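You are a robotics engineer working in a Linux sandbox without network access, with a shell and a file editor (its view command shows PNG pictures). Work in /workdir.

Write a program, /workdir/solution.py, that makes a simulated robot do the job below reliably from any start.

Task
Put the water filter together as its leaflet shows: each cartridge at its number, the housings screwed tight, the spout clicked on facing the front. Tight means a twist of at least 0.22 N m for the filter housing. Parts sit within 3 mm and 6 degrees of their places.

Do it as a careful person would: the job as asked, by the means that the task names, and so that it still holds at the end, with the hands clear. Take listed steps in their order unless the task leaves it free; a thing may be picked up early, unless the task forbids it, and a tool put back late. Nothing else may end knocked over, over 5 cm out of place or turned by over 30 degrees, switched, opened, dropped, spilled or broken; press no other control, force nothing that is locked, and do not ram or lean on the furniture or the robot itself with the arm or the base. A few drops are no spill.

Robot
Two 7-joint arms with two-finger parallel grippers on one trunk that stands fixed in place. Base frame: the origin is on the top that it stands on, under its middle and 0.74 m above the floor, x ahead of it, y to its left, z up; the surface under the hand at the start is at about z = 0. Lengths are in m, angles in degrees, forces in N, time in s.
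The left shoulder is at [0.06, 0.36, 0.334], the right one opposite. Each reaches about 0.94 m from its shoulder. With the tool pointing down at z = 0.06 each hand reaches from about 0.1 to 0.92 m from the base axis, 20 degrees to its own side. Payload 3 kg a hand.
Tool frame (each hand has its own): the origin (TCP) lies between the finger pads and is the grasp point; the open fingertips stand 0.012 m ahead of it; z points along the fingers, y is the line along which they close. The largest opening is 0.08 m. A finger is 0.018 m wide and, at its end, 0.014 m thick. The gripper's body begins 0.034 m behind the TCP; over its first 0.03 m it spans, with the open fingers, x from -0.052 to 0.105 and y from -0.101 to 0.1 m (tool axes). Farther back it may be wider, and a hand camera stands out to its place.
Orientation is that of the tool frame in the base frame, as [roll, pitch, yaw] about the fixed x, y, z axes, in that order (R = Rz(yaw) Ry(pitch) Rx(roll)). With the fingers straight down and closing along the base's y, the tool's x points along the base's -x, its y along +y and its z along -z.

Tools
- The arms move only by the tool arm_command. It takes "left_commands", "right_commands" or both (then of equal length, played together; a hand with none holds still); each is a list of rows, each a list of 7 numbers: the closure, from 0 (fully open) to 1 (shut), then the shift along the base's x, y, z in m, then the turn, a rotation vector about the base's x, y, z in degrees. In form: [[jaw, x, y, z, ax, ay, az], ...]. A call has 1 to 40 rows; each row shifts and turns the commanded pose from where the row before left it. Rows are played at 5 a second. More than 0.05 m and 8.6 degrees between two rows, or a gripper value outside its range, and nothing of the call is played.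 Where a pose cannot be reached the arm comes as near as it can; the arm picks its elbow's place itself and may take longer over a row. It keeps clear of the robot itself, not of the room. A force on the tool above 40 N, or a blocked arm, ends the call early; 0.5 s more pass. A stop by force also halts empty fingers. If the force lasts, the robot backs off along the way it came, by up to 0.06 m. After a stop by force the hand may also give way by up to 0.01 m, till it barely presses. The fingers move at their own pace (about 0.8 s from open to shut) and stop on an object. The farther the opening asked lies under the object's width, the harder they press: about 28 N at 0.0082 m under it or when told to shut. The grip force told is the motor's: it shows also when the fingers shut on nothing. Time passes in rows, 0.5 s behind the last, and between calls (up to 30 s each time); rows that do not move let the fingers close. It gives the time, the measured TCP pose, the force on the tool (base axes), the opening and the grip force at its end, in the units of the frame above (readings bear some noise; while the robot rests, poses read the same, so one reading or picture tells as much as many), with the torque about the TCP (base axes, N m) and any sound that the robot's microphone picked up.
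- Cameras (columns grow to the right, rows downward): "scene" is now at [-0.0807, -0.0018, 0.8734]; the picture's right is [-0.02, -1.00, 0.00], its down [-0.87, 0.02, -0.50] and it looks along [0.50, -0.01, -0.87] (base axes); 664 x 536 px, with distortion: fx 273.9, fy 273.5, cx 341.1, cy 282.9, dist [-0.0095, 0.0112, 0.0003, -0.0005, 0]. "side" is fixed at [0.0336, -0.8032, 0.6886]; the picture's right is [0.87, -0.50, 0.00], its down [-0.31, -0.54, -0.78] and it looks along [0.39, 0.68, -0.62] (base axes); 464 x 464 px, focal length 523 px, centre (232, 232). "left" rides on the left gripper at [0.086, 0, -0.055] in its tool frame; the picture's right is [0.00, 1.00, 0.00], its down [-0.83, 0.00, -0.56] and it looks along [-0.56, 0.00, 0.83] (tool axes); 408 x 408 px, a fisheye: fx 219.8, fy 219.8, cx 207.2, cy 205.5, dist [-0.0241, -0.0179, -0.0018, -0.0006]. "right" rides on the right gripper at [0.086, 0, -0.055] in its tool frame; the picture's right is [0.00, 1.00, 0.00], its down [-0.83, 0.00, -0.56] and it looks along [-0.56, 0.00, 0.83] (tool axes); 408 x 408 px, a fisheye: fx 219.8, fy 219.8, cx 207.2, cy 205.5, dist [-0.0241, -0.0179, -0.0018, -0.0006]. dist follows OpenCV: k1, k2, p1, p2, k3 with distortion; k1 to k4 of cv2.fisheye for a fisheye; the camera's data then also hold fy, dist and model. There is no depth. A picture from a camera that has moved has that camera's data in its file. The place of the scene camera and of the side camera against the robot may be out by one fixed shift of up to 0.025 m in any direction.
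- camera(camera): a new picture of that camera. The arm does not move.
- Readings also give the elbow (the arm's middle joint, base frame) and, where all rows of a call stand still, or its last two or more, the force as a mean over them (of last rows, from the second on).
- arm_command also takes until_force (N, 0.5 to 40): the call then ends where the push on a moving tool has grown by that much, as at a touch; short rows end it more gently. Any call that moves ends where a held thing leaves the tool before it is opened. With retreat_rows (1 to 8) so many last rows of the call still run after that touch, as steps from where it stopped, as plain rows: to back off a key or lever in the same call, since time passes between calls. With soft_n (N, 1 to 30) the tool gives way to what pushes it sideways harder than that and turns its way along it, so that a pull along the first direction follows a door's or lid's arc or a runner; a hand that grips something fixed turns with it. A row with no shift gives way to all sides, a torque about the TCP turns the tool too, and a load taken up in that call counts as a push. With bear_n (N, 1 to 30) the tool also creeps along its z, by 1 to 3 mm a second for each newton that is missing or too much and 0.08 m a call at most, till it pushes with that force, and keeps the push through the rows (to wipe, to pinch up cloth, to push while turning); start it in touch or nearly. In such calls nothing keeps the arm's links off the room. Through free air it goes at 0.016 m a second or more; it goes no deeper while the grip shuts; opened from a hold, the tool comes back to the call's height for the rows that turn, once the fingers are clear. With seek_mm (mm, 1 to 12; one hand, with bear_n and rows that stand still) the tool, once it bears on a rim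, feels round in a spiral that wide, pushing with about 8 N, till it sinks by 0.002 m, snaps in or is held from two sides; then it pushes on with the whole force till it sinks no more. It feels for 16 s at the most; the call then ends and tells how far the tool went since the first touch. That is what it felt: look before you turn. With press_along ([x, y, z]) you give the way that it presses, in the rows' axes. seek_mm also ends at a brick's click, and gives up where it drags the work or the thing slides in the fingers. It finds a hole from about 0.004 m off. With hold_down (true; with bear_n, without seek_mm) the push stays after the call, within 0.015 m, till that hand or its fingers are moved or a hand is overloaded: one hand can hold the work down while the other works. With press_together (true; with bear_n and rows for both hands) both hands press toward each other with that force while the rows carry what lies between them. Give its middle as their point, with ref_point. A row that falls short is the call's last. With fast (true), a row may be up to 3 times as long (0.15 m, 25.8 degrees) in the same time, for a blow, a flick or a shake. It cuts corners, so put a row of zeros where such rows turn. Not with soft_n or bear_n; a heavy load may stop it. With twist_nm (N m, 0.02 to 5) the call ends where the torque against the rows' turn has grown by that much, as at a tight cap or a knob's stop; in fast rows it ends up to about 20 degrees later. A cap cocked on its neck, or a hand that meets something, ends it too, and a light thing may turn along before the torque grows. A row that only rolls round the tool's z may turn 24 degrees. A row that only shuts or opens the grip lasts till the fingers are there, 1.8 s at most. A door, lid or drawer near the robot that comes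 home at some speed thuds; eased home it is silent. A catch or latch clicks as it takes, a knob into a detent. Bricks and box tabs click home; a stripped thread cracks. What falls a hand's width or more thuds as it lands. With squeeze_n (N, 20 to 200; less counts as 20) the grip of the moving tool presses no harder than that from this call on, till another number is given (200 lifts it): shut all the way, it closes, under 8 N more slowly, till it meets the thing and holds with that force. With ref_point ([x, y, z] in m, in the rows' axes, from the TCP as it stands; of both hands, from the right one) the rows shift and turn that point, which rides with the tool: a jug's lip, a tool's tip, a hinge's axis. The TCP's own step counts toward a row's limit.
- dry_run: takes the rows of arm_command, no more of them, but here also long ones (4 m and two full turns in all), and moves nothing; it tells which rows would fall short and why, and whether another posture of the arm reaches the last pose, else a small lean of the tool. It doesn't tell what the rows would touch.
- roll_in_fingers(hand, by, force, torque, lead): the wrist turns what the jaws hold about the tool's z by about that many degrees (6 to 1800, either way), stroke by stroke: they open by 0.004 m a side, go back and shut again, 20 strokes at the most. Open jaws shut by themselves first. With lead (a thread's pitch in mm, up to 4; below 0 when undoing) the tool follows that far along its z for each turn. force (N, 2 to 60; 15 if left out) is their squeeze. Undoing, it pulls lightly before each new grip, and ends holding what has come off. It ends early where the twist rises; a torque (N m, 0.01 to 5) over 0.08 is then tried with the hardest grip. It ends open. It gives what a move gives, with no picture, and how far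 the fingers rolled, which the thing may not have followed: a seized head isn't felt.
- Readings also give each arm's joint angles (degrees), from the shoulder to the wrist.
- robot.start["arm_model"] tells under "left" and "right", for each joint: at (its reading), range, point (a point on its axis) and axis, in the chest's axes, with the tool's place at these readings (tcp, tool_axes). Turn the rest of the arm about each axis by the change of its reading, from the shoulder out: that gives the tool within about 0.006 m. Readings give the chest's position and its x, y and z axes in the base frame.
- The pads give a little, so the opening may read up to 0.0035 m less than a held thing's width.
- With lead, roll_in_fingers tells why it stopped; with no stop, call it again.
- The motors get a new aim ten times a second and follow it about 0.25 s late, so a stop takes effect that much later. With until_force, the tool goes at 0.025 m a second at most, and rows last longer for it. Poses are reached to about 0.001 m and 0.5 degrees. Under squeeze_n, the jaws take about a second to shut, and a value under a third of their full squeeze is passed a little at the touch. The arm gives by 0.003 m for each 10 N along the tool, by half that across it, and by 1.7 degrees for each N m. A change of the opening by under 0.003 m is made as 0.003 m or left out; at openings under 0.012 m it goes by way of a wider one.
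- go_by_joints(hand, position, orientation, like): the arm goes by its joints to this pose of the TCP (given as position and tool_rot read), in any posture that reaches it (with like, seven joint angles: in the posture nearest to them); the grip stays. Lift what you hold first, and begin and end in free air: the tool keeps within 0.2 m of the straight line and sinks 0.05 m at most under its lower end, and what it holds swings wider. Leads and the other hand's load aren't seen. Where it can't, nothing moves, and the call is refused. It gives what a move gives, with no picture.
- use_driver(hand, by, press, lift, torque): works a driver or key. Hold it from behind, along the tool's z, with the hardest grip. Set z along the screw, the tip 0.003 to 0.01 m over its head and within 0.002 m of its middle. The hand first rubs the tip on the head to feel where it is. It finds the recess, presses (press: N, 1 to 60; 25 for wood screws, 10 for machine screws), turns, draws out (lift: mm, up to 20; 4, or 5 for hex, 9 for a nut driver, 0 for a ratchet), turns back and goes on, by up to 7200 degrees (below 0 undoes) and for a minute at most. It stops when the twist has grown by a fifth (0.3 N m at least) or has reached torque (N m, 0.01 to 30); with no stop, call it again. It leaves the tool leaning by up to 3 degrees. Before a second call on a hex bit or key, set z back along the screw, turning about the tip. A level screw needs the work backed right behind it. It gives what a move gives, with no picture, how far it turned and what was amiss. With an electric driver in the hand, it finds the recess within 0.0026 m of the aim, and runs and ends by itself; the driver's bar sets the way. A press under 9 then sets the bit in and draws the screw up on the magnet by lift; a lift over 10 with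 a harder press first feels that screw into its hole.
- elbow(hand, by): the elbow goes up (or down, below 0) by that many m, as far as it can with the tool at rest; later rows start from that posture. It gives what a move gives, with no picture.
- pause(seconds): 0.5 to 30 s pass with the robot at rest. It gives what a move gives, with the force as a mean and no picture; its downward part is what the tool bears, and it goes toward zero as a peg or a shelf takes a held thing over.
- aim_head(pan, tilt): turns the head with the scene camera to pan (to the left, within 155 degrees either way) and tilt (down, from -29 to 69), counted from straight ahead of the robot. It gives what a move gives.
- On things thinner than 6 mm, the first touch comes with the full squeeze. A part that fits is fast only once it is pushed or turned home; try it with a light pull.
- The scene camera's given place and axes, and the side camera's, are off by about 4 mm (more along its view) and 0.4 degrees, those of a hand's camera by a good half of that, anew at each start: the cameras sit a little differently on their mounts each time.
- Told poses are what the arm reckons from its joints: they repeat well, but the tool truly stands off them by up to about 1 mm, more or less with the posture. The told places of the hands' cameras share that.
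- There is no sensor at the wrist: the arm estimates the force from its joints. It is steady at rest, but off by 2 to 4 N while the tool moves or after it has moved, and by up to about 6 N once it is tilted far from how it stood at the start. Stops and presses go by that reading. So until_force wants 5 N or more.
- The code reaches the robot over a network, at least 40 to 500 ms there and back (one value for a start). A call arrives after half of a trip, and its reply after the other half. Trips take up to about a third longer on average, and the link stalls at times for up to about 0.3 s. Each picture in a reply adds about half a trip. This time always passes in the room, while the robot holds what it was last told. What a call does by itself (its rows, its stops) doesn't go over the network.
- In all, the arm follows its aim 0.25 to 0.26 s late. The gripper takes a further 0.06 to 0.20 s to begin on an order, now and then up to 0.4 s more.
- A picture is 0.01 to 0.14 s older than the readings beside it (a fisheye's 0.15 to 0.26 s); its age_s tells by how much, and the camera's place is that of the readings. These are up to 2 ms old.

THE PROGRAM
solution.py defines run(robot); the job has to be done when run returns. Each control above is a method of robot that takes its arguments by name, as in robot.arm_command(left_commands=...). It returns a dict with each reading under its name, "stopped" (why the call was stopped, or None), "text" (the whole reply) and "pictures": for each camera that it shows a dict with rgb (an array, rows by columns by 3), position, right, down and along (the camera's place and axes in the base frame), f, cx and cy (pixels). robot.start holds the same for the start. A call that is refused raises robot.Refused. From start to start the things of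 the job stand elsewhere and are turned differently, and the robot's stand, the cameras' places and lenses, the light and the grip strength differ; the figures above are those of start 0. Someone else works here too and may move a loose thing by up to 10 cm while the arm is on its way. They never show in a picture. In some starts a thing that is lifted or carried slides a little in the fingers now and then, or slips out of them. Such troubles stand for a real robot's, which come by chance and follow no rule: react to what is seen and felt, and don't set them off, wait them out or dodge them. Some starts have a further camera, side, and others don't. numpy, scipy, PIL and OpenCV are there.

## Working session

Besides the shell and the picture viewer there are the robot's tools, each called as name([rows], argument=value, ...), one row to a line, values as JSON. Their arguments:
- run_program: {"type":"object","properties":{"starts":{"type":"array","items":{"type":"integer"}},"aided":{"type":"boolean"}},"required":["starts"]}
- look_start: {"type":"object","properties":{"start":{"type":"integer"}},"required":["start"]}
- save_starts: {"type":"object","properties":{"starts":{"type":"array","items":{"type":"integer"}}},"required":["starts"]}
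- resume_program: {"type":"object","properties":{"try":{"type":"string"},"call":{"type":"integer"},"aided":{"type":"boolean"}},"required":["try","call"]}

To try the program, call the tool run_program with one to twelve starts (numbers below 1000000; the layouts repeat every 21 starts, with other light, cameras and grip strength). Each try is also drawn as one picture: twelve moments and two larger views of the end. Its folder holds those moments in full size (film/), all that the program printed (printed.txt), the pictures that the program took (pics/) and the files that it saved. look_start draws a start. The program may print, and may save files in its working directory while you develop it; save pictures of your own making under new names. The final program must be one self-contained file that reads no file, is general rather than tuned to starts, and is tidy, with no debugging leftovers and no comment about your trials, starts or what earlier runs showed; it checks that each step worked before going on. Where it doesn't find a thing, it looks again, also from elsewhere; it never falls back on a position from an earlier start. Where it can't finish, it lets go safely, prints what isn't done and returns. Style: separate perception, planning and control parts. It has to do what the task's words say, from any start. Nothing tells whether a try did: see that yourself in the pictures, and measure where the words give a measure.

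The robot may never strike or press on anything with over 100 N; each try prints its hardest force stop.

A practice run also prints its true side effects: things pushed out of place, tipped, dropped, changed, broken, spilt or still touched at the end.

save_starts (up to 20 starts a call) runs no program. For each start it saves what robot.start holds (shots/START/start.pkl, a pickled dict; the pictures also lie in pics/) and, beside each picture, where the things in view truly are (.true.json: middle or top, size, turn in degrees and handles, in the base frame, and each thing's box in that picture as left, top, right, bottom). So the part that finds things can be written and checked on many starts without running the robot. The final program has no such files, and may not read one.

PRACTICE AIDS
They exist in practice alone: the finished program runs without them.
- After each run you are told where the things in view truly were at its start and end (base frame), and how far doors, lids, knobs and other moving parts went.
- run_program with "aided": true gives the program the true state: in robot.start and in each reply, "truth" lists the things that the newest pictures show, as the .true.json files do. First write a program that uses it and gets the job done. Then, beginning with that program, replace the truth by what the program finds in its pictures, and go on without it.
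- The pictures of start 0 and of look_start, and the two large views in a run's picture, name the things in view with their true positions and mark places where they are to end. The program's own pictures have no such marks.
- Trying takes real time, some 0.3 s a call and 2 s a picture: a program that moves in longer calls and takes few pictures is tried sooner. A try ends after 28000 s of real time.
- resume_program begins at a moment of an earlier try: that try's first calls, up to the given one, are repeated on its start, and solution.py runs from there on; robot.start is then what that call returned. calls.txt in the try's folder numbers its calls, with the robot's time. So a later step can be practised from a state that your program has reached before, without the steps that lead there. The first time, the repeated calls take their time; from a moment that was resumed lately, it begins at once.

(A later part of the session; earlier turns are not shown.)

```bash
cd /workdir; sed -n 291,545p src/e_planning.py
```

```text
        if part and reaches[0].grip:
            gaps = np.minimum(gaps, gaps_along(np.linspace(0.1, 0.8, 6), lambda reach: reach.grip.load_balls) + 0.005)
        return np.minimum(gaps, [table_gap(reach.tool) for reach in reaches])

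    def follow(self, joints, tools, ways, balls):
        """Postures at the ends of straight ways from the tool poses, and the least slack on each."""
        slack, links = np.full(len(joints), np.inf), len(self.arm.balls)
        for share in (0, 0.2, 0.45, 0.7, 1):
            goals = tools.copy()
            goals[:, :3, 3] += share * ways
            joints, reached = self.arm.solve(goals, joints, rounds=8, margin=-9)
            middles, radii = self.arm.placed_balls(joints, balls)
            limits = np.minimum(joints - self.arm.low, self.arm.high - joints).min(1)
            slack = np.min([slack, self.robot_slack(middles, radii), (limits - 3) * 0.003, np.where(reached, 1, -1),
                            self.room_gap(middles[:, :links], radii[:links]) - 0.015], axis=0)
        return joints, slack

    def workable(self, reaches, guesses=5, wanted=8):
        """The cheapest of the reaches that the arm can make, each with its posture, best first."""
        gaps = self.hand_gaps(reaches) if reaches else np.zeros(0)
        clear = np.flatnonzero(gaps >= LEAST_GAP)
        if not len(clear):
            return []
        index = np.repeat(clear, guesses + 2)
        starts = self.random.uniform(self.arm.low, self.arm.high, (len(clear), guesses + 2, 7))
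        starts[:, :, 1:4] = (0, 0, 130) + 0.6 * (starts[:, :, 1:4] - (0, 0, 90))
        starts[:, 0], starts[:, 1, :6] = self.now, READY[:6]
        tools, ways_in, ways_out, costs = (np.array([getattr(reaches[i], name) for i in index])
                                           for name in ("tool", "way_in", "way_out", "cost"))
        halfway = tools.copy()
        halfway[:, :3, 3] += ways_in / 2
        joints, reached = self.arm.solve(halfway, starts.reshape(-1, 7))
        costs = costs + 0.5 * effort(self.now, joints) + effort(READY, joints) + 12000 * np.maximum(0, 0.014 - gaps[index])
        order = [k for k in np.argsort(costs) if reached[k]]
        balls, options = np.vstack([COARSE_HAND, reaches[0].hand_balls[len(HAND_BALLS)::2]]), []
        while order and len(options) < wanted:
            batch, order = order[:5 * wanted + 10], order[5 * wanted + 10:]
            entry, slack_in = self.follow(joints[batch], tools[batch], ways_in[batch], balls)
            _, slack_out = self.follow(joints[batch], tools[batch], ways_out[batch], balls)
            for k, slack, posture in zip(batch, np.minimum(slack_in, slack_out), entry):
                if slack > 0:
                    option = copy.copy(reaches[index[k]])
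                    option.hand, option.joints = self.hand, posture
                    option.cost = costs[k] + 3000 * max(0, 0.02 - slack)
                    options.append(option)
        return sorted(options, key=lambda option: option.cost)

    def free_roll(self, reach):
        """How far the last joint alone can turn the tool clockwise at the end of a reach, less a reserve."""
        arm = self.arm
        joints = arm.solve(reach.tool, reach.joints)[0] + np.outer(np.arange(0, 320, 10), arm.roll_sense * np.eye(7)[6])
        slack = self.robot_slack(*arm.placed_balls(joints, COARSE_HAND))
        in_range = (joints[:, 6] > arm.low[6] + 5) & (joints[:, 6] < arm.high[6] - 5)
        return 10 * np.argmin(np.r_[(slack > 0) & in_range, False]) - 45


def fits(kind, seat):
    return seat is not None and seat.kind is kind


def by_preference(plans):
    """Plans paired with degrees of caution: a longer way round is better than the closest squeeze."""
    return [*itertools.product(plans, CAUTIONS[:-1]), *itertools.product(plans, CAUTIONS[-1:])]


def cheapest(reaches):
    return min(filter(None, reaches), key=lambda reach: reach.cost, default=None)


class Planner:
    """Chooses the part, the arm, the grip and the posture for each move. The arm that is not in use is parked."""

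    def __init__(self, scene, hands):
        self.scene, self.hands, self.failed, self.barred, self.seatings = scene, hands, [], [], {}
        self.arms = {name: hand.arm for name, hand in hands.items()}
        self.parking = {name: arm.solve(lookout(name, 0.42), READY)[0][0] for name, arm in self.arms.items()}

    def workspace(self, hand, caution, ignored=()):
        things = [thing for thing in self.scene.things() if thing not in ignored]
        return Workspace(hand, self.arms, {**self.parking, hand: self.hands[hand].joints}, things, caution)

    def route(self, hand, goal):
        postures = {name: each.joints for name, each in self.hands.items()}
        load = self.hands[hand].load
        balls = np.vstack([finger_balls(self.hands[hand].gap)] + ([load_balls(load)] if load else []))
        for caution in CAUTIONS:
            route = Workspace(hand, self.arms, postures, self.scene.things(), caution).route(goal, balls)
            if route:
                return route
        raise Barred(f"there is no clear way for the {hand} arm")

    def best(self, hand, reaches, caution, ignored=()):
        """The cheapest of the reaches that can be made. Those like one that has failed cost more or are left out."""
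        def like(reach, others):
            return [other for other in others if other.hand == hand and length(reach.tool[:3, 3] - other.tool[:3, 3]) < 0.03]

        reaches = [copy.copy(reach) for reach in reaches if not like(reach, self.barred)]
        for reach in reaches:
            for failed in like(reach, self.failed):
                reach.cost += 300 * ramp(length(step_between(reach.tool, failed.tool)[3:]), 60, 10)
        return cheapest(self.workspace(hand, caution, ignored).workable(reaches))

    def best_of_both(self, reaches):
        found = (cheapest(self.best(hand, reaches, caution) for hand in HANDS) for caution in CAUTIONS)
        return next(filter(None, found), None)

    def out_of_the_way(self, part):
        """A part and the rest under it do not count as obstacles to picking it up."""
        return [part] + [thing for thing in self.scene.fixtures if thing.kind is REST and part.rests_on(thing)]

    def is_clear(self, reach):
        ignored = self.out_of_the_way(reach.part) if reach.part else ()
        return self.workspace(reach.hand, 1.0, ignored).hand_gaps([reach])[0] > 0

    def seat_targets(self, seat):
        return spun(shift(0, 0, seat.entry + 0.004 if seat.kind is RING else 0) @ self.scene.place_of(seat), seat.kind)

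    def seating(self, hand, grip, seat, caution):
        key = hand, grip.tool.tobytes(), caution
        if key not in self.seatings:
            self.seatings[key] = self.best(hand, place_reaches(grip, self.seat_targets(seat)), caution)
        return self.seatings[key]

    def picking(self, hand, part, grips, caution, ignored=()):
        return self.best(hand, pick_reaches(part, grips), caution, self.out_of_the_way(part) + list(ignored))

    def direct_pick(self, part, seat, caution, ignored=()):
        """The best way to pick a part up in a grip in which it can be seated."""
        picks = []
        for hand in HANDS:
            grips = [copy.copy(grip) for grip in grips_on(part) if self.seating(hand, grip, seat, caution)]
            for grip in grips:
                grip.cost += self.seating(hand, grip, seat, caution).cost
            picks.append(self.picking(hand, part, grips, caution, ignored))
        return cheapest(picks)

    def room_at(self, spots, part):
        """How far spots are from all but a part, and from where the arms cannot work."""
        return np.min([nearest_surface(self.scene.things(but=part) + POST, spots),
                       nearest_surface([arm.pedestal for arm in self.arms.values()], spots) - 0.08], axis=0)

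    def spot_costs(self, spots, part):
        return 0.15 * length(spots - self.scene.base.middle) - np.minimum(self.room_at(spots, part), 0.12)

    def free_spots(self, part):
        """Roomy places for a part on the table near the base, best first."""
        spots, chosen = grid(np.arange(0.16, 0.6, 0.02), np.arange(-0.5, 0.51, 0.02), 0.01), []
        spots = spots[self.room_at(spots, part) > 0.07]
        for spot in spots[np.argsort(self.spot_costs(spots, part))] * (1, 1, 0):
            if len(chosen) < 6 and all(length(spot - other) > 0.08 for other in chosen):
                chosen.append(spot)
        return chosen

    def leads_on(self, part, seat, caution, ignored):
        """Whether a part that rests there could be seated, or at least stood up."""
        slanted = [grip for grip in grips_on(part) if resting_poses(grip, upright=True)] if part.lean > 45 else []
        return (any(self.picking(hand, part, slanted, caution, ignored) for hand in HANDS)
                or bool(self.direct_pick(part, seat, caution, ignored)))

    def staging(self, hand, grip, seat, caution, upright, part=None):
        """A way to stand or lay a part on a free spot; the one for the seat has to be of use there."""
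        for spot in self.free_spots(part):
            reaches = place_reaches(grip, [shift(spot) @ pose for pose in resting_poses(grip, upright)])
            for _ in range(1 if upright and grip.kind.symmetric else 4):
                reach = self.best(hand, reaches, caution, [part])
                if not reach:
                    break
                if not fits(grip.kind, seat) or self.leads_on(Thing(grip.kind, reach.target), seat, caution, [part]):
                    return reach
                reaches = [other for other in reaches if length(step_between(other.target, reach.target)[3:]) > 40]
        return None

    def staged_pick(self, part, seat, caution, upright=True):
        """The best way to pick a part up in a grip in which it can be put down elsewhere."""
        grips = {hand: [grip for grip in grips_on(part) if resting_poses(grip, upright)] for hand in HANDS}
        for _ in range(8):
            pick = cheapest(self.picking(hand, part, grips[hand], caution) for hand in HANDS)
            if not pick or self.staging(pick.hand, pick.grip, seat, caution, upright, part):
                return pick
            grips[pick.hand].remove(pick.grip)
        return None

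    def relaid_pick(self, part, seat, caution):
        """The same for a part that cannot be stood up from where it is, and is laid down another way first."""
        return self.staged_pick(part, seat, caution, upright=False) if part.lean > 45 else None

    def clearing_pick(self, part, seat, caution):
        """The best way to pick up a neighbour that keeps the hands from a part, or else one that stands close to it."""
        def frees(other):
            return any(self.picking(hand, part, grips_on(part), caution, [other]) for hand in HANDS)

        neighbours = sorted((other for other in self.scene.loose if other is not part),
                            key=lambda other: length(other.middle - part.middle))[:3]
        close = [other for other in neighbours if length(other.middle - part.middle) < 0.11]
        picks = (plan(other, seat, caution) for other in [*filter(frees, neighbours), *close]
                 for plan in (self.staged_pick, self.relaid_pick))
        return next(filter(None, picks), None)

    def raking(self, part):
        """The best way to draw a part a little way towards more room."""
        others, skin = self.scene.things(but=part) + POST, carry(part.pose, part.kind.skin)
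        least = min(nearest_surface(others, skin).min(), 0.003) - 0.002
        ways = [way for way in RAKE_LENGTH * ring_of(16)
                if all(nearest_surface(others, skin + share * way).min() > least for share in (0.15, 0.3, 0.6, 1))]
        ways.sort(key=lambda way: self.spot_costs(part.middle[None] + way, part)[0])
        for way in ways[:7] if part.lean > 45 or part.kind.height < 0.05 else []:
            reaches = raking_reaches(part, way)
            found = (cheapest(self.best(hand, reaches, caution, [part]) for hand in HANDS) for caution in CAUTIONS[1:])
            reach = next(filter(None, found), None)
            if reach:
                return reach
        return None

    def next_pick(self, seat):
        """The best way to get a part for a seat, or at least to get at it; one that lies on the base has to be the one."""
        parts, self.seatings = [part for part in self.scene.loose if part.kind is seat.kind], {}
        parts = [part for part in parts if part.floor > DECK - 0.005] or parts
        for plan, caution in by_preference((self.direct_pick, self.staged_pick, self.relaid_pick, self.clearing_pick)):
            pick = cheapest(plan(part, seat, caution) for part in parts)
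            if pick:
                return pick
        reach = cheapest(map(self.raking, parts))
        if not reach:
            raise Lost(f"no {seat.kind.name} is within reach")
        return reach

    def next_place(self, hand, seat):
        """The way to seat what a hand holds, with True, or else to put it down on the table, with False."""
        load, self.seatings = self.hands[hand].load, {}
        grip = Grip(load.kind, inverse(load.pose))
        for goal, caution in by_preference(["seated"] * fits(load.kind, seat) + ["upright", "lying"]):
            if goal == "seated":
                reach = self.seating(hand, grip, seat, caution)
            else:
                reach = self.staging(hand, grip, seat, caution, goal == "upright")
            if reach:
                return reach, goal == "seated"
        raise Setback(f"there is no place for the {load.kind.name}")

    def screwing(self, point, opening):
        """An upright reach for a point, from which the wrist has the longest clockwise stroke, and that stroke."""
        tools = [(shift(point) @ spin @ pointing_down(0), 0) for spin in SPINS[::2]]
        for caution in CAUTIONS:
            found = []
            for hand in HANDS:
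                space = self.workspace(hand, caution)
                for reach in space.workable(bare_reaches(tools, opening, 0.09), wanted=30):
                    stroke = space.free_roll(reach)
                    reach.cost += 300 * sum(failed.hand == hand for failed in self.failed[-2:])
                    found += [(reach.cost + 1e5 / stroke, reach, stroke)] if stroke > 50 else []
            if found:
                return min(found, key=lambda option: option[0])[1:]
        raise Setback("no hand can turn the housing")
```

```bash
cd /workdir; cat src/f_control.py
```

```text
# ======================================================================================
# Control
# ======================================================================================

FULL_OPENING = 0.08
ROW_TURN, ROW_ROLL, MOST_ROWS = 8.0, 20.0, 40
BRISK, STEADY, CREEP = 0.025, 0.012, 0.002
LONGEST_HOP = 75.0
SQUEEZE, RING_SQUEEZE = 40, 20
JOINT_FRICTION = 0.3


class Link:
    """Passes calls on to the robot and keeps its latest readings."""

    def __init__(self, robot):
        self.robot, self.reading, self.sounds = robot, robot.start, ""

    def call(self, control, **arguments):
        try:
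            reply = getattr(self.robot, control)(**arguments)
        except self.robot.Refused as refusal:
            raise Barred(f"{control} was refused: {refusal}") from refusal
        if "left_position" in reply:
            self.reading = reply
            self.sounds += reply.get("heard") or ""
        return reply


class Hand:
    """One arm with its gripper: the readings and the elementary moves. `load` is what it holds, in the tool's frame."""

    def __init__(self, name, link):
        self.name, self.link, self.arm = name, link, Arm(name, link.reading)
        self.closure = float(np.clip(1 - self.gap / FULL_OPENING, 0, 1))
        self.load = None

    def read(self, quantity):
        return np.array(self.link.reading[f"{self.name}_{quantity}"])

    @property
    def pose(self):
        return frame(self.read("position"), Rotation.from_euler("xyz", self.read("tool_rot"), degrees=True).as_matrix())

    @property
    def joints(self):
        return self.read("joint angles")

    @property
    def gap(self):
        return float(self.read("finger_gap"))

    @property
    def twist(self):
        """The torque that acts on the tool against a clockwise roll."""
        return -self.read("moment") @ self.pose[:3, 2]

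    @property
    def carried(self):
        return Thing(self.load.kind, self.pose @ self.load.pose)

    def grips(self, kind):
        return 0.5 * grip_width(kind) < self.gap < grip_width(kind) + 0.004

    def body(self):
        """Balls that cover the arm as it stands."""
        middles, radii = self.arm.placed_balls(self.joints, np.zeros((0, 4)))
        gripper = np.vstack([HAND_BALLS, finger_balls(self.gap)])
        return np.vstack([np.c_[middles[0], radii], np.c_[carry(self.pose, gripper[:, :3]), gripper[:, 3]],
                          STAND_BALLS + (*self.arm.shoulder[:2], 0, 0)])

    def rows(self, steps):
        return {f"{self.name}_commands": [[self.closure, *map(float, step)] for step in steps]}

    def play(self, steps, **options):
        """Plays the steps and tells why they were stopped, if they were."""
        for first in range(0, len(steps), MOST_ROWS):
            reply = self.link.call("arm_command", **self.rows(steps[first:first + MOST_ROWS]), **options)
            if reply["stopped"]:
                return reply["stopped"]
        return None

    def steps_to(self, goal, pace):
        step = step_between(self.pose, goal)
        count = int(max(length(step[:3]) / pace, length(step[3:]) / ROW_TURN)) + 1
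        return [step / count] * count

    def can_reach(self, *goals):
        """Whether the robot itself finds the straight ways through these poses open."""
        steps = [step_between(start, goal) for start, goal in zip((self.pose,) + goals, goals)]
        return "every row is in reach" in self.link.call("dry_run", **self.rows(steps))["text"]

    def glide(self, goal, pace=STEADY, **options):
        """A straight move through free air."""
        for _ in range(2):
            stop = self.play(self.steps_to(goal, pace), **options)
            if stop:
                raise Setback(f"the {self.name} hand was stopped: {stop}")
            if length(self.pose[:3, 3] - goal[:3, 3]) < 0.006:
                return
        raise Barred(f"the {self.name} hand fell short")

    def settle(self, goal, point=np.zeros(3), tolerance=0.0008, tries=4):
        """Corrects what is left after a move, until a point of the tool's frame is where it should be."""
        for _ in range(tries):
            step = step_between(self.pose, goal)
            there = length(carry(goal, point) - carry(self.pose, point)) < tolerance and length(step[3:]) < 0.6
            if there or self.play(self.steps_to(stepped(self.pose, 0.8 * step), 2 * CREEP), until_force=12):
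                return

    def feel_down(self, depth, force, pace=CREEP):
        """Creeps down and tells whether the push rose to that force."""
        return bool(self.play(self.steps_to(shift(0, 0, -depth) @ self.pose, pace), until_force=force))

    def roll(self, degrees, sink=0.0, pace=ROW_ROLL, **options):
        """Turns the tool about its own z and tells why that was stopped, if it was."""
        count = int(abs(degrees) / pace) + 1
        return self.play([np.r_[-sink * Z, degrees * self.pose[:3, 2]] / count] * count, **options)

    def wind_up(self, slack, rise, degrees):
        """Rolls on by small steps, and tells whether the twist against it rose by so much above that of free turning.

        `slack` is what the twist read with open fingers; the joints' own friction adds a little to it in turning.
        """
        twists, free = [slack], slack + JOINT_FRICTION / 2
        while degrees > 0:
            step = 1 if twists[-1] > free + rise / 3 else 2
            if self.play([np.r_[0, 0, 0, step * self.pose[:3, 2]]] + [np.zeros(6)] * 2):
                return False
            twists.append(self.twist)
            degrees -= step
            if len(twists) > 6:
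                free = min(np.median(twists[1:-3]), slack + JOINT_FRICTION)
            if np.mean(twists[-2:]) > free + rise:
                return True
        return False

    def rolled_since(self, pose, joints):
        """How far the tool has turned about its own z since it had that pose and posture."""
        by_wrist = self.arm.roll_sense * (self.joints[6] - joints[6])
        return by_wrist + (step_between(pose, self.pose)[3:] @ pose[:3, 2] - by_wrist + 180) % 360 - 180

    def wait(self, rows=1, **options):
        return self.play([np.zeros(6)] * rows, **options)

    def open_to(self, opening):
        self.closure, self.load = float(np.clip(1 - opening / FULL_OPENING, 0, 1)), None
        return self.wait() if abs(self.gap - opening) > 0.001 else None

    def clamp(self, squeeze):
        self.closure = 1.0
        self.wait(squeeze_n=squeeze)

    def let_go(self, opening):
        """Opens the fingers around a mounted part, and tells whether they came free without being rocked."""
        caught = self.open_to(opening) or self.gap < opening - 0.0011
        for tilt in (6, 9, 12):
            if self.gap < opening - 0.0011:
                self.rock(tilt)
        return not caught

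    def slip_off(self):
        """Lifts the open fingers off a mounted part, and tells whether they came free without being rocked."""
        clear = shift(0, 0, 0.025) @ self.pose
        for tilt in (6, 9, 12):
            if not self.play(self.steps_to(clear, CREEP), until_force=10):
                return tilt == 6
            self.rock(tilt)
        return False

    def rock(self, tilt):
        step = np.r_[0, 0, 0, tilt / 4 * self.pose[:3, 1]]
        self.play([step] * 4 + [-step] * 8 + [step] * 4)

    def hop(self, joints, splits=2):
        """A straight move of the joints, in shorter parts where it is long or the robot refuses it."""
        if effort(self.joints, joints) <= LONGEST_HOP:
            goal = self.arm.tool_poses(joints)[0]
            try:
                reply = self.link.call("go_by_joints", hand=self.name, position=goal[:3, 3].tolist(), like=joints.tolist(),
                                       orientation=Rotation.from_matrix(goal[:3, :3]).as_euler("xyz", degrees=True).tolist())
            except Barred:
                if not splits:
                    raise
                splits -= 1
            else:
                if reply["stopped"]:
                    raise Setback(f"the {self.name} arm was stopped: {reply['stopped']}")
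                return
        self.hop((self.joints + joints) / 2, splits)
        self.hop(joints, splits)

    def withdraw(self):
        """Rises clear of the table: straight up with a load, else back along the fingers."""
        if self.load:
            way = (CARRYING_HEIGHT - self.carried.floor) * Z
        else:
            way = back_way(self.pose, max(LIFT + PAD_TIP - self.pose[2, 3], 0.07 * (self.pose[2, 3] < 0.16)))
        if way[2] > 0.01:
            self.glide(shift(way) @ self.pose, BRISK)

    def tool_for(self, target):
        """The tool pose that brings the load to the target; a round load keeps its spin."""
        if self.load.kind.symmetric:
            axis, wanted = self.carried.pose[:3, 2], target[:3, 2]
            aligned = turn(unit(np.cross(axis, wanted)), angle_between(axis, wanted)) @ self.carried.pose
            target = frame(target[:3, 3], aligned[:3, :3])
        return target @ inverse(self.load.pose)


class Crew:
    """Both hands at the table: looking, travelling, picking up and putting down."""

    def __init__(self, robot):
        self.link = Link(robot)
        self.hands = {name: Hand(name, self.link) for name in HANDS}
        self.cameras = {name: Camera(robot.start["pictures"][name]) for name in HANDS}
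        self.scene = Scene()
        self.planner = Planner(self.scene, self.hands)
        self.calibrated, self.surveys, self.mishap = set(), 0, None
        self.hand, self.reach = self.hands["left"], None

    def held(self):
        return [hand.carried for hand in self.hands.values() if hand.load]

    def look(self, ignored=()):
        picture = self.link.call("camera", camera=self.hand.name)["pictures"][self.hand.name]
        body = np.vstack([hand.body() for hand in self.hands.values()] + [POST_BALLS, *map(load_balls, ignored)])
        return View(picture, self.cameras[self.hand.name], body, self.scene.things() + self.held())

    def move_arm(self, name, joints):
        hand = self.hands[name]
        if effort(hand.joints, joints) > 3:
            for posture in self.planner.route(name, joints):
                hand.hop(posture)

    def park(self, name):
        if effort(self.hands[name].joints, self.planner.parking[name]) > 15:
            self.move_arm(name, self.planner.parking[name])

    def travel(self, name, joints):
        """Makes that hand the one at work, with the other out of its way, and brings it to a posture."""
        self.park(HANDS[name == "left"])
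        self.hand = self.hands[name]
        self.move_arm(name, joints)

    def begin(self, reach):
        """Goes to the start of a reach and makes sure that the arm can go on from there."""
        if not reach:
            raise Setback("there is no way for a hand to get there")
        self.reach = reach
        self.travel(reach.hand, reach.joints)
        if not self.hand.can_reach(reach.tool):
            raise Barred(f"the {reach.hand} arm cannot make its reach")

    def view_from(self, hands, tools):
        """Views from the handiest of some tool poses: one, or none if no arm can get there."""
        reaches = bare_reaches([(tool, 0) for tool in tools], FULL_OPENING, 0.01)
        reach = cheapest(self.planner.best(name, reaches, CAUTIONS[1]) for name in hands)
        if not reach:
            return []
        self.travel(reach.hand, reach.joints)
        return [self.look(ignored=self.held())]

    def survey(self):
        """Looks over the whole table, from other places each time, and closely where something has gone wrong."""
        self.surveys += 1
        views, mishap, self.mishap = [], self.mishap, None
        for tools in close_lookouts(mishap) if mishap is not None else []:
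            views += self.view_from([self.hand.name], tools) or self.view_from(HANDS, tools)
        for side, name in (0.42, "right"), (0.42, "left"), (0.13, "left"), (0.13, "right"):
            views += self.view_from([name], [lookout(name, side, self.surveys - 1)])
            if side < 0.2 and name not in self.calibrated:
                self.scene.find_fixtures(views)
                for tool in base_lookouts(self.scene.base, self.hands[name].arm):
                    views += self.view_from([name], [tool])
                self.scene.calibrate(self.cameras[name], [view for view in views if view.camera is self.cameras[name]])
                self.calibrated.add(name)
        self.scene.find_parts(views, [thing.kind for thing in self.held()])

    def follow_part(self, reach):
        """Looks at the part ahead of the hand and corrects the reach for it."""
        view, part, before = self.look(), reach.part, reach.part.pose
        self.scene.track(part, view)
        self.scene.track_neighbours(part.middle, view)
        step = step_between(reach.tool, part.pose @ inverse(before) @ reach.tool)
        if length(step[:3]) > 0.015 or length(step[3:]) > 15:
            self.reach = None
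            raise Setback(f"the {part.kind.name} has moved")
        reach.tool = stepped(reach.tool, step)
        if not self.planner.is_clear(reach):
            raise Setback(f"there is no room around the {part.kind.name}")

    def pick_up(self, reach):
        hand, part = self.hands[reach.hand], reach.part
        hand.open_to(grip_opening(part.kind))
        self.begin(reach)
        self.follow_part(reach)
        hand.glide(shift(back_way(reach.tool, 0.04)) @ reach.tool)
        self.follow_part(reach)
        if part.kind is RING:
            self.straddle_wall(reach.tool)
        else:
            hand.glide(reach.tool, 0.005, until_force=9)
            hand.settle(reach.tool, tolerance=0.001)
        in_hand = inverse(hand.pose) @ part.pose
        hand.clamp(RING_SQUEEZE if part.kind is RING else SQUEEZE)
        if not hand.grips(part.kind):
            hand.open_to(grip_opening(part.kind))
            raise Setback(f"the fingers missed the {part.kind.name}")
        self.scene.loose.remove(part)
        hand.load = Thing(part.kind, shift(0, (inverse(reach.grip.tool) - in_hand)[1] @ (*part.kind.middle, 1), 0) @ in_hand)
        hand.glide(shift(reach.way_out) @ hand.pose, 0.016)
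        self.check_load(self.look())

    def straddle_wall(self, tool):
        """Brings the fingertips down on both sides of a ring's wall, to just above what the ring lies on."""
        hand, above = self.hand, tool @ shift(0, 0, -0.007)
        hand.glide(above, 0.005, until_force=9)
        hand.settle(above, tolerance=0.0007)
        touched = hand.play(hand.steps_to(tool @ shift(0, 0, 0.005), 0.001), until_force=5)
        short = carry(inverse(hand.pose), tool[:3, 3])[2]
        if short > 0.003:
            raise Setback("the fingers did not get down beside the ring")
        hand.settle(tool @ shift(0, 0, min(-short - 0.0008, 0.002) if touched else 0.001))

    def rake(self, reach):
        """Draws a part that no hand can get round into the open, with the shut fingertips."""
        hand = self.hands[reach.hand]
        hand.open_to(0.0)
        self.begin(reach)
        self.follow_part(reach)
        hand.glide(shift(0, 0, 0.01) @ reach.tool, 0.005, until_force=9)
        hand.feel_down(0.013, 7, 0.001)
        hand.play(hand.steps_to(shift(reach.way_out) @ hand.pose, 0.003), until_force=15)
        hand.glide(shift(reach.way_in) @ hand.pose)
        self.mishap = hand.pose[:3, 3]
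        self.survey()

    def drop_ring(self):
        """Lets a ring fall around the neck under it. One that clings to the inner finger is stripped off on the rim."""
        hand, ring, start = self.hand, self.hand.load, self.hand.pose
        inward = unit((hand.carried.middle - start[:3, 3]) * (1, 1, 0))
        hand.open_to(0.0095)
        clinging = Thing(RING, shift(0, np.sign(ring.middle[1]) * (hand.gap / 2 - RING_WALL), 0) @ ring.pose)
        for tilt in (6, 10):
            if not is_in_hand(clinging, hand.pose, self.look()):
                return
            hand.glide(stepped(start, np.r_[-0.004 * inward, tilt * np.cross(Z, inward)]), 0.003)
            hand.feel_down(0.0045, 5, 0.001)
            hand.glide(start, 0.003)

    def check_load(self, view):
        """Makes sure that the part is still held, and finds how it lies in the fingers by now."""
        hand = self.hand
        if not hand.grips(hand.load.kind):
            raise Lost(f"the {hand.load.kind.name} has left the fingers")
        hand.load = find_in_hand(hand.load, hand.pose, view) or hand.load
        if hand.load.kind in self.scene.fallen and is_reversed(hand.carried, [view], []):
            hand.load = hand.load.reversed()
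            raise Setback(f"the {hand.load.kind.name} is held the wrong way round")

    def set_down(self, reach):
        """Puts the held part down on the table."""
        self.begin(reach)
        hand, view, kind = self.hand, self.look(), self.hand.load.kind
        self.check_load(view)
        self.scene.track_neighbours(reach.target[:3, 3], view, self.held())
        if nearest_surface(self.scene.things(), carry(reach.target, kind.skin)).min() < 0.005:
            raise Setback("the free spot has been taken")
        hand.glide(hand.tool_for(shift(0, 0, 0.01) @ reach.target))
        hand.feel_down(0.014, 6)
        if hand.carried.floor > 0.004:
            raise Setback(f"the {kind.name} did not reach the table")
        self.scene.loose.append(Thing(kind, frame((*hand.carried.pose[:2, 3], reach.target[2, 3]), reach.target[:3, :3])))
        hand.open_to(grip_opening(kind))
        hand.withdraw()

    def recover(self, setback):
        """Gets the hand at work into the clear after a setback, and tells whether it has lost its load."""
        hand = self.hand
        if self.reach:
            (self.planner.barred if isinstance(setback, Barred) else self.planner.failed).append(self.reach)
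            self.mishap = hand.pose[:3, 3]
        self.reach, loaded = None, bool(hand.load)
        for _ in range(2):
            if hand.load and not hand.grips(hand.load.kind):
                self.scene.fallen.add(hand.load.kind)
                hand.load = None
            with contextlib.suppress(Setback):
                hand.withdraw()
        return loaded and not hand.load
```

```bash
cd /workdir; cat src/g_job.py; cat dev/drop.py dev/wrap.py
```

```text
# ======================================================================================
# The job
# ======================================================================================

ATTEMPTS = 10
PUSH = 32
TIGHT, SCREW_PACE = 0.42, 6
FREE_TURN, MOST_TURN, WIND_UP = 360 * THREAD_LENGTH / THREAD_PITCH - 10, 1500, 35
HEIGHT_TOLERANCE, PLACE_TOLERANCE = 0.0018, 0.003


class Assembly:
    """Fills the seats one after the other, in the leaflet's order."""

    def __init__(self, robot):
        self.crew = Crew(robot)
        self.scene, self.planner = self.crew.scene, self.crew.planner
        self.done, self.in_doubt, self.turned = [], True, dict.fromkeys(SEATS, 0.0)

    def carry_out(self):
        for hand in self.crew.hands.values():
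            hand.glide(shift(0, 0, max(0.38 - hand.pose[2, 3], 0)) @ hand.pose, BRISK)
        for seat in SEATS:
            self.complete(seat)
            self.done.append(seat)

    def complete(self, seat):
        self.planner.barred.clear()
        for attempt in range(1, ATTEMPTS + 1):
            try:
                if self.in_doubt:
                    self.crew.survey()
                    self.in_doubt = False
                self.bring(seat)
                self.secure(seat)
                return
            except Setback as setback:
                print(f"{seat.name}: {setback}")
                dropped = self.crew.recover(setback)
                self.in_doubt |= dropped or isinstance(setback, Lost) or attempt % 3 == 0
                if not isinstance(setback, Barred):
                    self.planner.barred.clear()
        raise Setback(f"{seat.name} could not be fitted")

    def bring(self, seat):
        """Gets a part onto its seat, by way of the table where one grip does not serve or a neighbour is in the way."""
        crew = self.crew
        for _ in range(6):
            if seat in self.scene.filled:
                return None
            if not crew.hand.load:
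                reach = self.planner.next_pick(seat)
                if not reach.grip:
                    crew.rake(reach)
                    continue
                crew.pick_up(reach)
            reach, seated = self.planner.next_place(crew.hand.name, seat)
            if seated:
                return self.insert(seat, reach)
            crew.set_down(reach)
        raise Setback("the part could not be got into a grip that serves")

    def insert(self, seat, reach):
        crew = self.crew
        crew.begin(reach)
        hand, crew.link.sounds = crew.hand, ""
        for clearance in (0.02, 0.0005 if seat.kind is RING else 0.004):
            view = crew.look()
            crew.check_load(view)
            self.scene.track_base(view, crew.held())
            above = hand.tool_for(shift(0, 0, seat.entry + clearance) @ self.scene.place_of(seat))
            hand.glide(above, STEADY if clearance > 0.01 else 0.005)
        hand.settle(above, hand.load.pose[:3, 3], 0.0005, tries=12)
        if seat.kind is RING:
            crew.drop_ring()
        else:
            self.lower(seat)
            hand.let_go(grip_opening(seat.kind))
        self.scene.filled.append(seat)
        self.turned[seat] = 0.0
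        hand.withdraw()

    def lower(self, seat):
        """Lowers the held part until it bears, feeling round where it catches on a rim, and pushes it home."""
        hand = self.crew.hand
        rest = self.scene.place_of(seat)[2, 3] + THREAD_LENGTH * (seat.kind is HOUSING)

        def height():
            return hand.carried.pose[2, 3] - rest

        entered = min(0.012, 0.55 * seat.entry)
        for _ in range(3):
            if height() > max(entered, seat.entry - 0.008):
                hand.feel_down(height() - seat.entry + 0.012, 9)
            if 0.012 < height() < seat.entry - 0.008:
                hand.feel_down(height() - 0.008, 12, 0.005)
            if height() < entered:
                hand.feel_down(height() + 0.005, 9)
                break
            hand.wait(5, bear_n=12, seek_mm=4, press_along=[0, 0, -1])
        if not hand.grips(seat.kind):
            raise Setback("the part has left the fingers")
        if height() > entered:
            raise Setback("the part does not go on")
        if seat.kind is not HOUSING and not self.clicked:
            hand.feel_down(height() + 0.012, PUSH - 9)

    @property
    def clicked(self):
        return "snap" in self.crew.link.sounds

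    def inspect(self, seat):
        """The part on a seat, with its pose in the seat's frame."""
        crew, middle = self.crew, carry(self.scene.place_of(seat), seat.kind.middle)
        ahead = carry(inverse(crew.hand.pose), middle)
        if length(ahead[:2]) > 0.06 or not 0 < ahead[2] < 0.22:
            tools = [(shift(middle + 0.09 * Z) @ spin @ pointing_down(0), 0) for spin in SPINS]
            crew.begin(self.planner.best_of_both(bare_reaches(tools, FULL_OPENING, 0.05)))
        view = crew.look()
        self.scene.track_base(view)
        part = self.scene.inspect(seat, [view])
        if not part:
            self.give_up(seat)
        return part

    def secure(self, seat):
        """Checks a part that has been let go on its seat, and works on it until it is home."""
        {RING: self.flatten, HOUSING: self.tighten, SPOUT: self.click_on}.get(seat.kind, self.press)(seat)

    def give_up(self, seat):
        self.scene.filled.remove(seat)
        self.scene.fallen.add(seat.kind)
        raise Lost("the part is not on its seat")

    def flatten(self, seat):
        ring = self.inspect(seat)
        for attempt in range(5):
            down = self.smooth(seat, ring, wipe=ring.lean > 14 and attempt % 3 < 2)
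            ring = self.inspect(seat)
            if down and ring.lean < 4.5:
                return
        raise Setback("the ring does not lie flat")

    def smooth(self, seat, ring, wipe):
        """Pushes a cocked ring down with a finger on either side of the neck, one of them over its raised side.

        Where that side is caught on the neck's rim, the finger first wipes it outward. Tells whether both got down.
        """
        crew, place, wide = self.crew, self.scene.place_of(seat), 0.0455
        raised = heading(-(place @ ring.pose)[:2, 2])
        tools = [(shift(place[:3, 3] + 0.042 * Z) @ pointing_down(raised + 90 + half + off), 4 * abs(off))
                 for half in (0, 180) for off in (0, 15, -15, 30, -30)]
        crew.begin(self.planner.best_of_both(bare_reaches(tools, wide, 0.08)))
        hand, above = crew.hand, crew.reach.tool
        hand.open_to(0.036 if wipe else wide)
        hand.glide(above)
        hand.settle(above)
        if wipe:
            hand.feel_down(0.013, 6)
            hand.play([np.r_[-0.001 * Z, 0, 0, 0]])
            hand.open_to(wide)
        for stroke in range(8):
            depth = hand.pose[2, 3] - place[2, 3] - 0.0185
            if depth < 0.0015:
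                break
            twist = step_between(hand.pose, above @ turn(Z, 12 * (-1) ** stroke))[3:] @ hand.pose[:3, 2]
            hand.roll(twist, min(depth, 0.006), 5, until_force=14)
        hand.withdraw()
        return depth < 0.0015

    def gauge(self, seat, push):
        """By how much a part stands too high, felt with the shut fingertips; a high one is first pushed down."""
        crew, top = self.crew, carry(self.scene.place_of(seat), seat.kind.height * Z)
        hover = min(seat.entry, 0.016) + 0.004
        tools = [(shift(top + hover * Z) @ spin @ pointing_down(0) @ shift(0, 0, -PAD_TIP), 0) for spin in SPINS]
        reach = self.planner.best_of_both(bare_reaches(tools, 0.0, 0.03))
        crew.begin(reach)
        hand = crew.hand
        hand.open_to(0.0)
        hand.glide(reach.tool, 0.005, until_force=9)
        touched = hand.feel_down(hover + 0.005, 7)
        if touched and (push or hand.pose[2, 3] - PAD_TIP - top[2] > HEIGHT_TOLERANCE):
            hand.feel_down(0.03, 33)
        excess = hand.pose[2, 3] - PAD_TIP - top[2]
        hand.withdraw()
        if not touched or excess < -0.0035:
            self.give_up(seat)
        return excess

    def press(self, seat):
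        if self.gauge(seat, push=False) > PLACE_TOLERANCE:
            raise Setback("the part does not go home")

    def click_on(self, seat):
        if not self.clicked and self.gauge(seat, push=True) > HEIGHT_TOLERANCE:
            raise Setback("the spout does not click on")
        if abs(heading(self.inspect(seat).pose[:2, 0])) > 6:
            raise Setback("the spout does not face the front")

    def tighten(self, seat):
        tight = self.screw(seat)
        if self.gauge(seat, push=False) > HEIGHT_TOLERANCE or not tight:
            raise Setback("the housing is not down and tight")

    def screw(self, seat):
        """Screws a housing down stroke by stroke, the last bit by feel, and tells whether it was left tight."""
        crew, opening = self.crew, grip_width(HOUSING) + 0.011
        grip_point = carry(seat.pose, (HOUSING.height - 0.01) * Z)
        reach, stroke = self.planner.screwing(carry(self.scene.base.pose, grip_point), opening)
        crew.begin(reach)
        hand = crew.hand
        hand.open_to(opening)
        hand.glide(shift(0, 0, 0.035) @ reach.tool)
        self.scene.track_base(crew.look())
        tool = frame(carry(self.scene.base.pose, grip_point), reach.tool[:3, :3])
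        hand.glide(tool, 0.005, until_force=9)
        stroke, tight, free = min(stroke, SCREW_PACE * (MOST_ROWS - 1)), False, True
        for _ in range(int(MOST_TURN / stroke) + 1):
            hand.settle(tool)
            start = hand.pose, hand.joints
            tight = self.turn_housing(seat, stroke, opening)
            free = hand.let_go(opening)
            if tight or not free:
                break
            hand.roll(-hand.rolled_since(*start), hand.pose[2, 3] - tool[2, 3])
        free &= hand.slip_off()
        hand.withdraw()
        return tight and free

    def turn_housing(self, seat, stroke, opening):
        """One stroke: brisk while the thread is known to run free, then by feel. Tells whether the housing got tight."""
        hand, slack = self.crew.hand, self.crew.hand.twist
        hand.clamp(SQUEEZE)
        if not hand.grips(HOUSING):
            hand.open_to(opening)
            raise Setback("the fingers missed the housing")
        start, left = (hand.pose, hand.joints), FREE_TURN - self.turned[seat]
        degrees = min(stroke, left if left > -2 * WIND_UP else stroke)
        stopped = degrees > 0 and hand.roll(degrees, THREAD_PITCH * degrees / 360, SCREW_PACE, twist_nm=0.45)
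        tight = bool(stopped or degrees < stroke) and hand.wind_up(slack, TIGHT, WIND_UP)
        self.turned[seat] = FREE_TURN if tight else self.turned[seat] + hand.rolled_since(*start)
        return tight

    def finish(self):
        """Puts down whatever is still held and clears the table of both arms."""
        crew = self.crew
        for _ in range(3):
            try:
                if crew.hand.load:
                    crew.set_down(self.planner.next_place(crew.hand.name, None)[0])
                for name in (crew.hand.name,) + HANDS:
                    crew.park(name)
                return
            except Setback as setback:
                print(f"Clearing up: {setback}")
                crew.recover(setback)


def run(robot):
    assembly = Assembly(robot)
    try:
        assembly.carry_out()
    except Setback as setback:
        print(f"Stopped: {setback}")
    assembly.finish()
    left = [seat.name for seat in SEATS if seat not in assembly.done]
    print("Not done: " + ", ".join(left) if left else "The water filter is put together.")


# ---------------------------------------------------------------- practice only: lets parts fall on purpose
_D = dict(phase=None, done=set(), seat=None, rng=None)
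_trace(Crew, 'rake')
def _fall(hand, way, pace):
    way = unit(way) * pace; shut = hand.closure; wide = float(np.clip(1 - (hand.gap + 0.018) / FULL_OPENING, 0, 1))
    at = hand.carried.middle; kind = hand.load.kind.name
    hand.link.call('arm_command', **{hand.name + '_commands': [[c, *map(float, way), 0, 0, 0] for c in (wide, wide, wide)]})
    hand.wait(3); hand.closure = wide; hand.wait(3); hand.closure = shut; hand.wait()
    print('DROP', _D['phase'], kind, 'at', at * 1e3); _D['phase'] = None
    raise Setback('dropped on purpose')
_glide, _hop, _complete = Hand.glide, Hand.hop, Assembly.complete
def _glide2(s, goal, pace=STEADY, **o):
    way = goal[:3, 3] - s.pose[:3, 3]
    if s.load and (_D['phase'] == 'lift' and way[2] > 0.1 or _D['phase'] == 'down' and way[2] < -0.03 and _S['stack'][-1].startswith('insert')):
        share = _D['rng'].uniform(0.15, 0.8) if way[2] > 0 else _D['rng'].uniform(0, 1 - 0.03 / length(way))
        _glide(s, stepped(s.pose, share * step_between(s.pose, goal)), pace); _fall(s, way, min(pace, 0.008 if way[2] < 0 else 1))
    _glide(s, goal, pace, **o)
def _hop2(s, joints, splits=2):
    if s.load and _D['phase'] == 'travel':
        if effort(s.joints, joints) > LONGEST_HOP and _D['rng'].random() < 0.5: _hop(s, (s.joints + joints) / 2)
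        phase, _D['phase'] = _D['phase'], None
        _hop(s, s.joints + _D['rng'].uniform(0.2, 0.8) * (joints - s.joints)); _D['phase'] = phase
        _fall(s, (s.arm.tool_poses(joints)[0][:3, 3] - s.pose[:3, 3]) * (1, 1, 0), 0.012)
    _hop(s, joints, splits)
def _complete2(s, seat):
    if _D['rng'] is None: _D['rng'] = np.random.default_rng(int(abs(s.crew.hands['left'].pose[:3, 3] @ (1e4, 3e4, 7e4))) + _SEED)
    _D['phase'] = _D['rng'].choice(['lift', 'travel', 'down'], p=(0.4, 0.35, 0.25))
    try: _complete(s, seat)
    except Setback as e:
        print('SKIP', seat.name, e); s.in_doubt = True; _D['phase'] = None
        if s.crew.hand.load: s.finish()
        if seat not in s.scene.filled: s.scene.filled.append(seat)
Hand.glide, Hand.hop, Assembly.complete = _glide2, _hop2, _complete2
ATTEMPTS, _SEED = 6, 0


# ---------------------------------------------------------------- development wrapper
import pickle, time, builtins, traceback, sys
np.set_printoptions(precision=1, suppress=True, linewidth=200)
_S = dict(t=0.0, truth={}, depth=0, log=None, record=[])
def print(*a, **k):
    builtins.print('%6.1f' % _S['t'], ' ' * _S['depth'], *a, file=_S['log'], flush=True)
_NAMES = {'ring': 'sealing', 'cartridge 1': 'sediment', 'cartridge 2': 'carbon', 'cartridge 3': 'block', 'cap': 'end cap', 'housing': 'housing', 'spout': 'spout', 'base': 'base', 'rest': 'rest', 'leaflet': 'leaflet'}
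def _centre(t):
    if t.kind is SPOUT: return carry(t.pose, np.array([-0.0245, 0, 0.0315]))
    if t.kind is BASE: return carry(t.pose, np.array([0, -0.0152, 0.03]))
    return t.middle
def _vs(t):
    c = [x for x in _S['truth'] if _NAMES[t.kind.name] in x['name']]
    s = '%s at %s lean %.1f' % (t.kind.name, _centre(t) * 1e3, t.lean) + ('' if t.kind.symmetric else ' yaw %.1f' % heading(t.pose[:2, 0]))
    if not c: return s
    x = min(c, key=lambda x: length(np.array(x['centre']) - _centre(t)))
    return s + ' | err %s true tilt %s' % ((_centre(t) - x['centre']) * 1e3, x['tilt']) + ('' if t.kind.symmetric else ' yaw %s' % ((x['yaw'] + 270) % 360 - 180))
class _Recorder:
    def __init__(s, robot):
        s._r = robot; s.Refused = robot.Refused; s.start = {k: v for k, v in robot.start.items() if k != 'truth'}
        _S['truth'] = robot.start.get('truth') or []; _S['record'].append(('start', None, robot.start))
    def __getattr__(s, name):
        def call(**k):
            try: rep = getattr(s._r, name)(**k)
            except s.Refused as e:
                _S['record'].append((name, k, str(e))); print('!! refused', name, e); raise
            _S['record'].append((name, k, rep)); _S['t'] = rep.get('time_s', _S['t'])
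            if rep.get('truth'): _S['truth'] = rep['truth']
            h = k.get('hand') or k.get('camera') or ('left' if 'left_commands' in k else 'right')
            ex = {a: v for a, v in rep.items() if not a.startswith(('stop', 'left_', 'right_', 'chest', 'head', 'left j', 'right j')) and a not in ('text', 'truth', 'pictures', 'time_s', 'arm_model') and v is not None}
            if name == 'dry_run':
                if 'every row is in reach' not in rep['text']: print('!! dry', rep['text'][:300])
            elif name == 'camera': print('. #%d cam' % (len(_S['record']) - 1), h[0])
            else:
                rows = k.get(h + '_commands'); opts = {a: v for a, v in k.items() if a not in ('hand', 'position', 'like', 'orientation', h + '_commands')}
                d = '' if rows is None else '%d x %s' % (len(rows), np.sum(rows, 0)[1:] * [1e3, 1e3, 1e3, 1, 1, 1])
                print('. #%d' % (len(_S['record']) - 1), name[:3], h[0], d, opts or '', '->', np.array(rep[h + '_position']) * 1e3, np.array(rep[h + '_tool_rot']), 'F', np.array(rep[h + '_ft_force']), 'Mz', rep[h + '_moment'][2], 'gap %.1f' % (rep[h + '_finger_gap'] * 1e3), rep[h + '_grip_force'], ('STOP ' + rep['stopped'][:110]) if rep['stopped'] else '', ex or '')
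            return {a: v for a, v in rep.items() if a != 'truth'}
        return call
def _short(a):
    if isinstance(a, Seat): return a.name
    if isinstance(a, Thing): return _vs(a)
    if isinstance(a, Reach): return '<%s %s tilt %.0f yaw %.0f cost %.0f q %s>' % (a.hand, a.tool[:3, 3] * 1e3, angle_between(-a.tool[:3, 2], Z) * np.sign(a.tool[2, 0] + 1e-9), heading(-a.tool[:2, 0]), a.cost, None if a.joints is None else a.joints.round())
    if isinstance(a, tuple): return ' '.join(_short(x) for x in a)
    if isinstance(a, (str, bool, int, float, np.integer)): return str(a)
    return ''
def _trace(cls, name, after=None):
    f = getattr(cls, name)
    def g(self, *a, **k):
        t0 = time.process_time()
        if not after: print('>', name, _short(a[:1] if name in ('smooth', 'press') else a))
        _S['depth'] += 1; _S['stack'].append(name + ' ' + (a[0].name if a and isinstance(a[0], Seat) else a[0].part.kind.name if a and isinstance(a[0], Reach) and a[0].part else ''))
        try: r = f(self, *a, **k)
        finally: _S['depth'] -= 1; _S['stack'].pop()
        if after: print('=', name, after(self, a, r), '(%.1fs)' % (time.process_time() - t0))
        return r
    setattr(cls, name, g)
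for _c, _ns in ((Assembly, 'complete insert lower secure smooth screw finish'), (Crew, 'survey pick_up set_down recover')):
    for _n in _ns.split(): _trace(_c, _n)
for _n in ('next_pick', 'next_place', 'screwing'): _trace(Planner, _n, lambda s, a, r: _short(r))
_trace(Scene, 'find_parts', lambda s, a, r: '\n' + '\n'.join('          ' + _vs(t) for t in [s.base] + s.fixtures + s.loose))
_trace(Assembly, 'gauge', lambda s, a, r: '%.1f' % (r * 1e3))
_trace(Scene, 'calibrate', lambda s, a, r: str(a[0].error * [1e3, 1e3, 1e3, 10, 10, 10]))
_trace(Scene, 'track', lambda s, a, r: _vs(a[0]))
_trace(Scene, 'track_base', lambda s, a, r: _vs(s.base))
_trace(Scene, 'inspect', lambda s, a, r: 'None' if r is None else 'off %s ' % ((r.middle - r.kind.middle) * 1e3) + _vs(Thing(r.kind, s.place_of(a[0]) @ r.pose)))
_trace(Crew, 'check_load', lambda s, a, r: 'in tool %s %s ' % (s.hand.load.middle * 1e3, np.degrees(s.hand.load.pose[:2, 2])) + _vs(s.hand.carried))
_S['looks'] = []; _S['stack'] = []
_look = Crew.look
def _look2(s, ignored=()):
    v = _look(s, ignored); pack = lambda ts: [(t.kind.name, t.pose.copy()) for t in ts]
    _S['looks'].append(dict(index=len(_S['record']) - 1, hand=s.hand.name, tool=s.hand.pose, body=np.vstack([h.body() for h in s.hands.values()] + [POST_BALLS, *map(load_balls, ignored)]),
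        error=s.cameras[s.hand.name].error.copy(), base=pack([s.scene.base] if s.scene.base else []), fixtures=pack(s.scene.fixtures), loose=pack(s.scene.loose), held=pack(s.held()),
        filled=[SEATS.index(x) for x in s.scene.filled], stack=list(_S['stack']), survey=s.surveys, readings={k: v for k, v in s.link.reading.items() if k.startswith(HANDS)}))
    return v
Crew.look = _look2
_run = run
def run(robot):
    _S['log'] = _S['log'] or open('log.txt', 'w')
    try: _run(_Recorder(robot))
    except BaseException: print(traceback.format_exc())
    finally:
        if _S['log'] is not sys.stdout: pickle.dump((_S['record'], _S['looks']), open('record.pkl', 'wb'))
```

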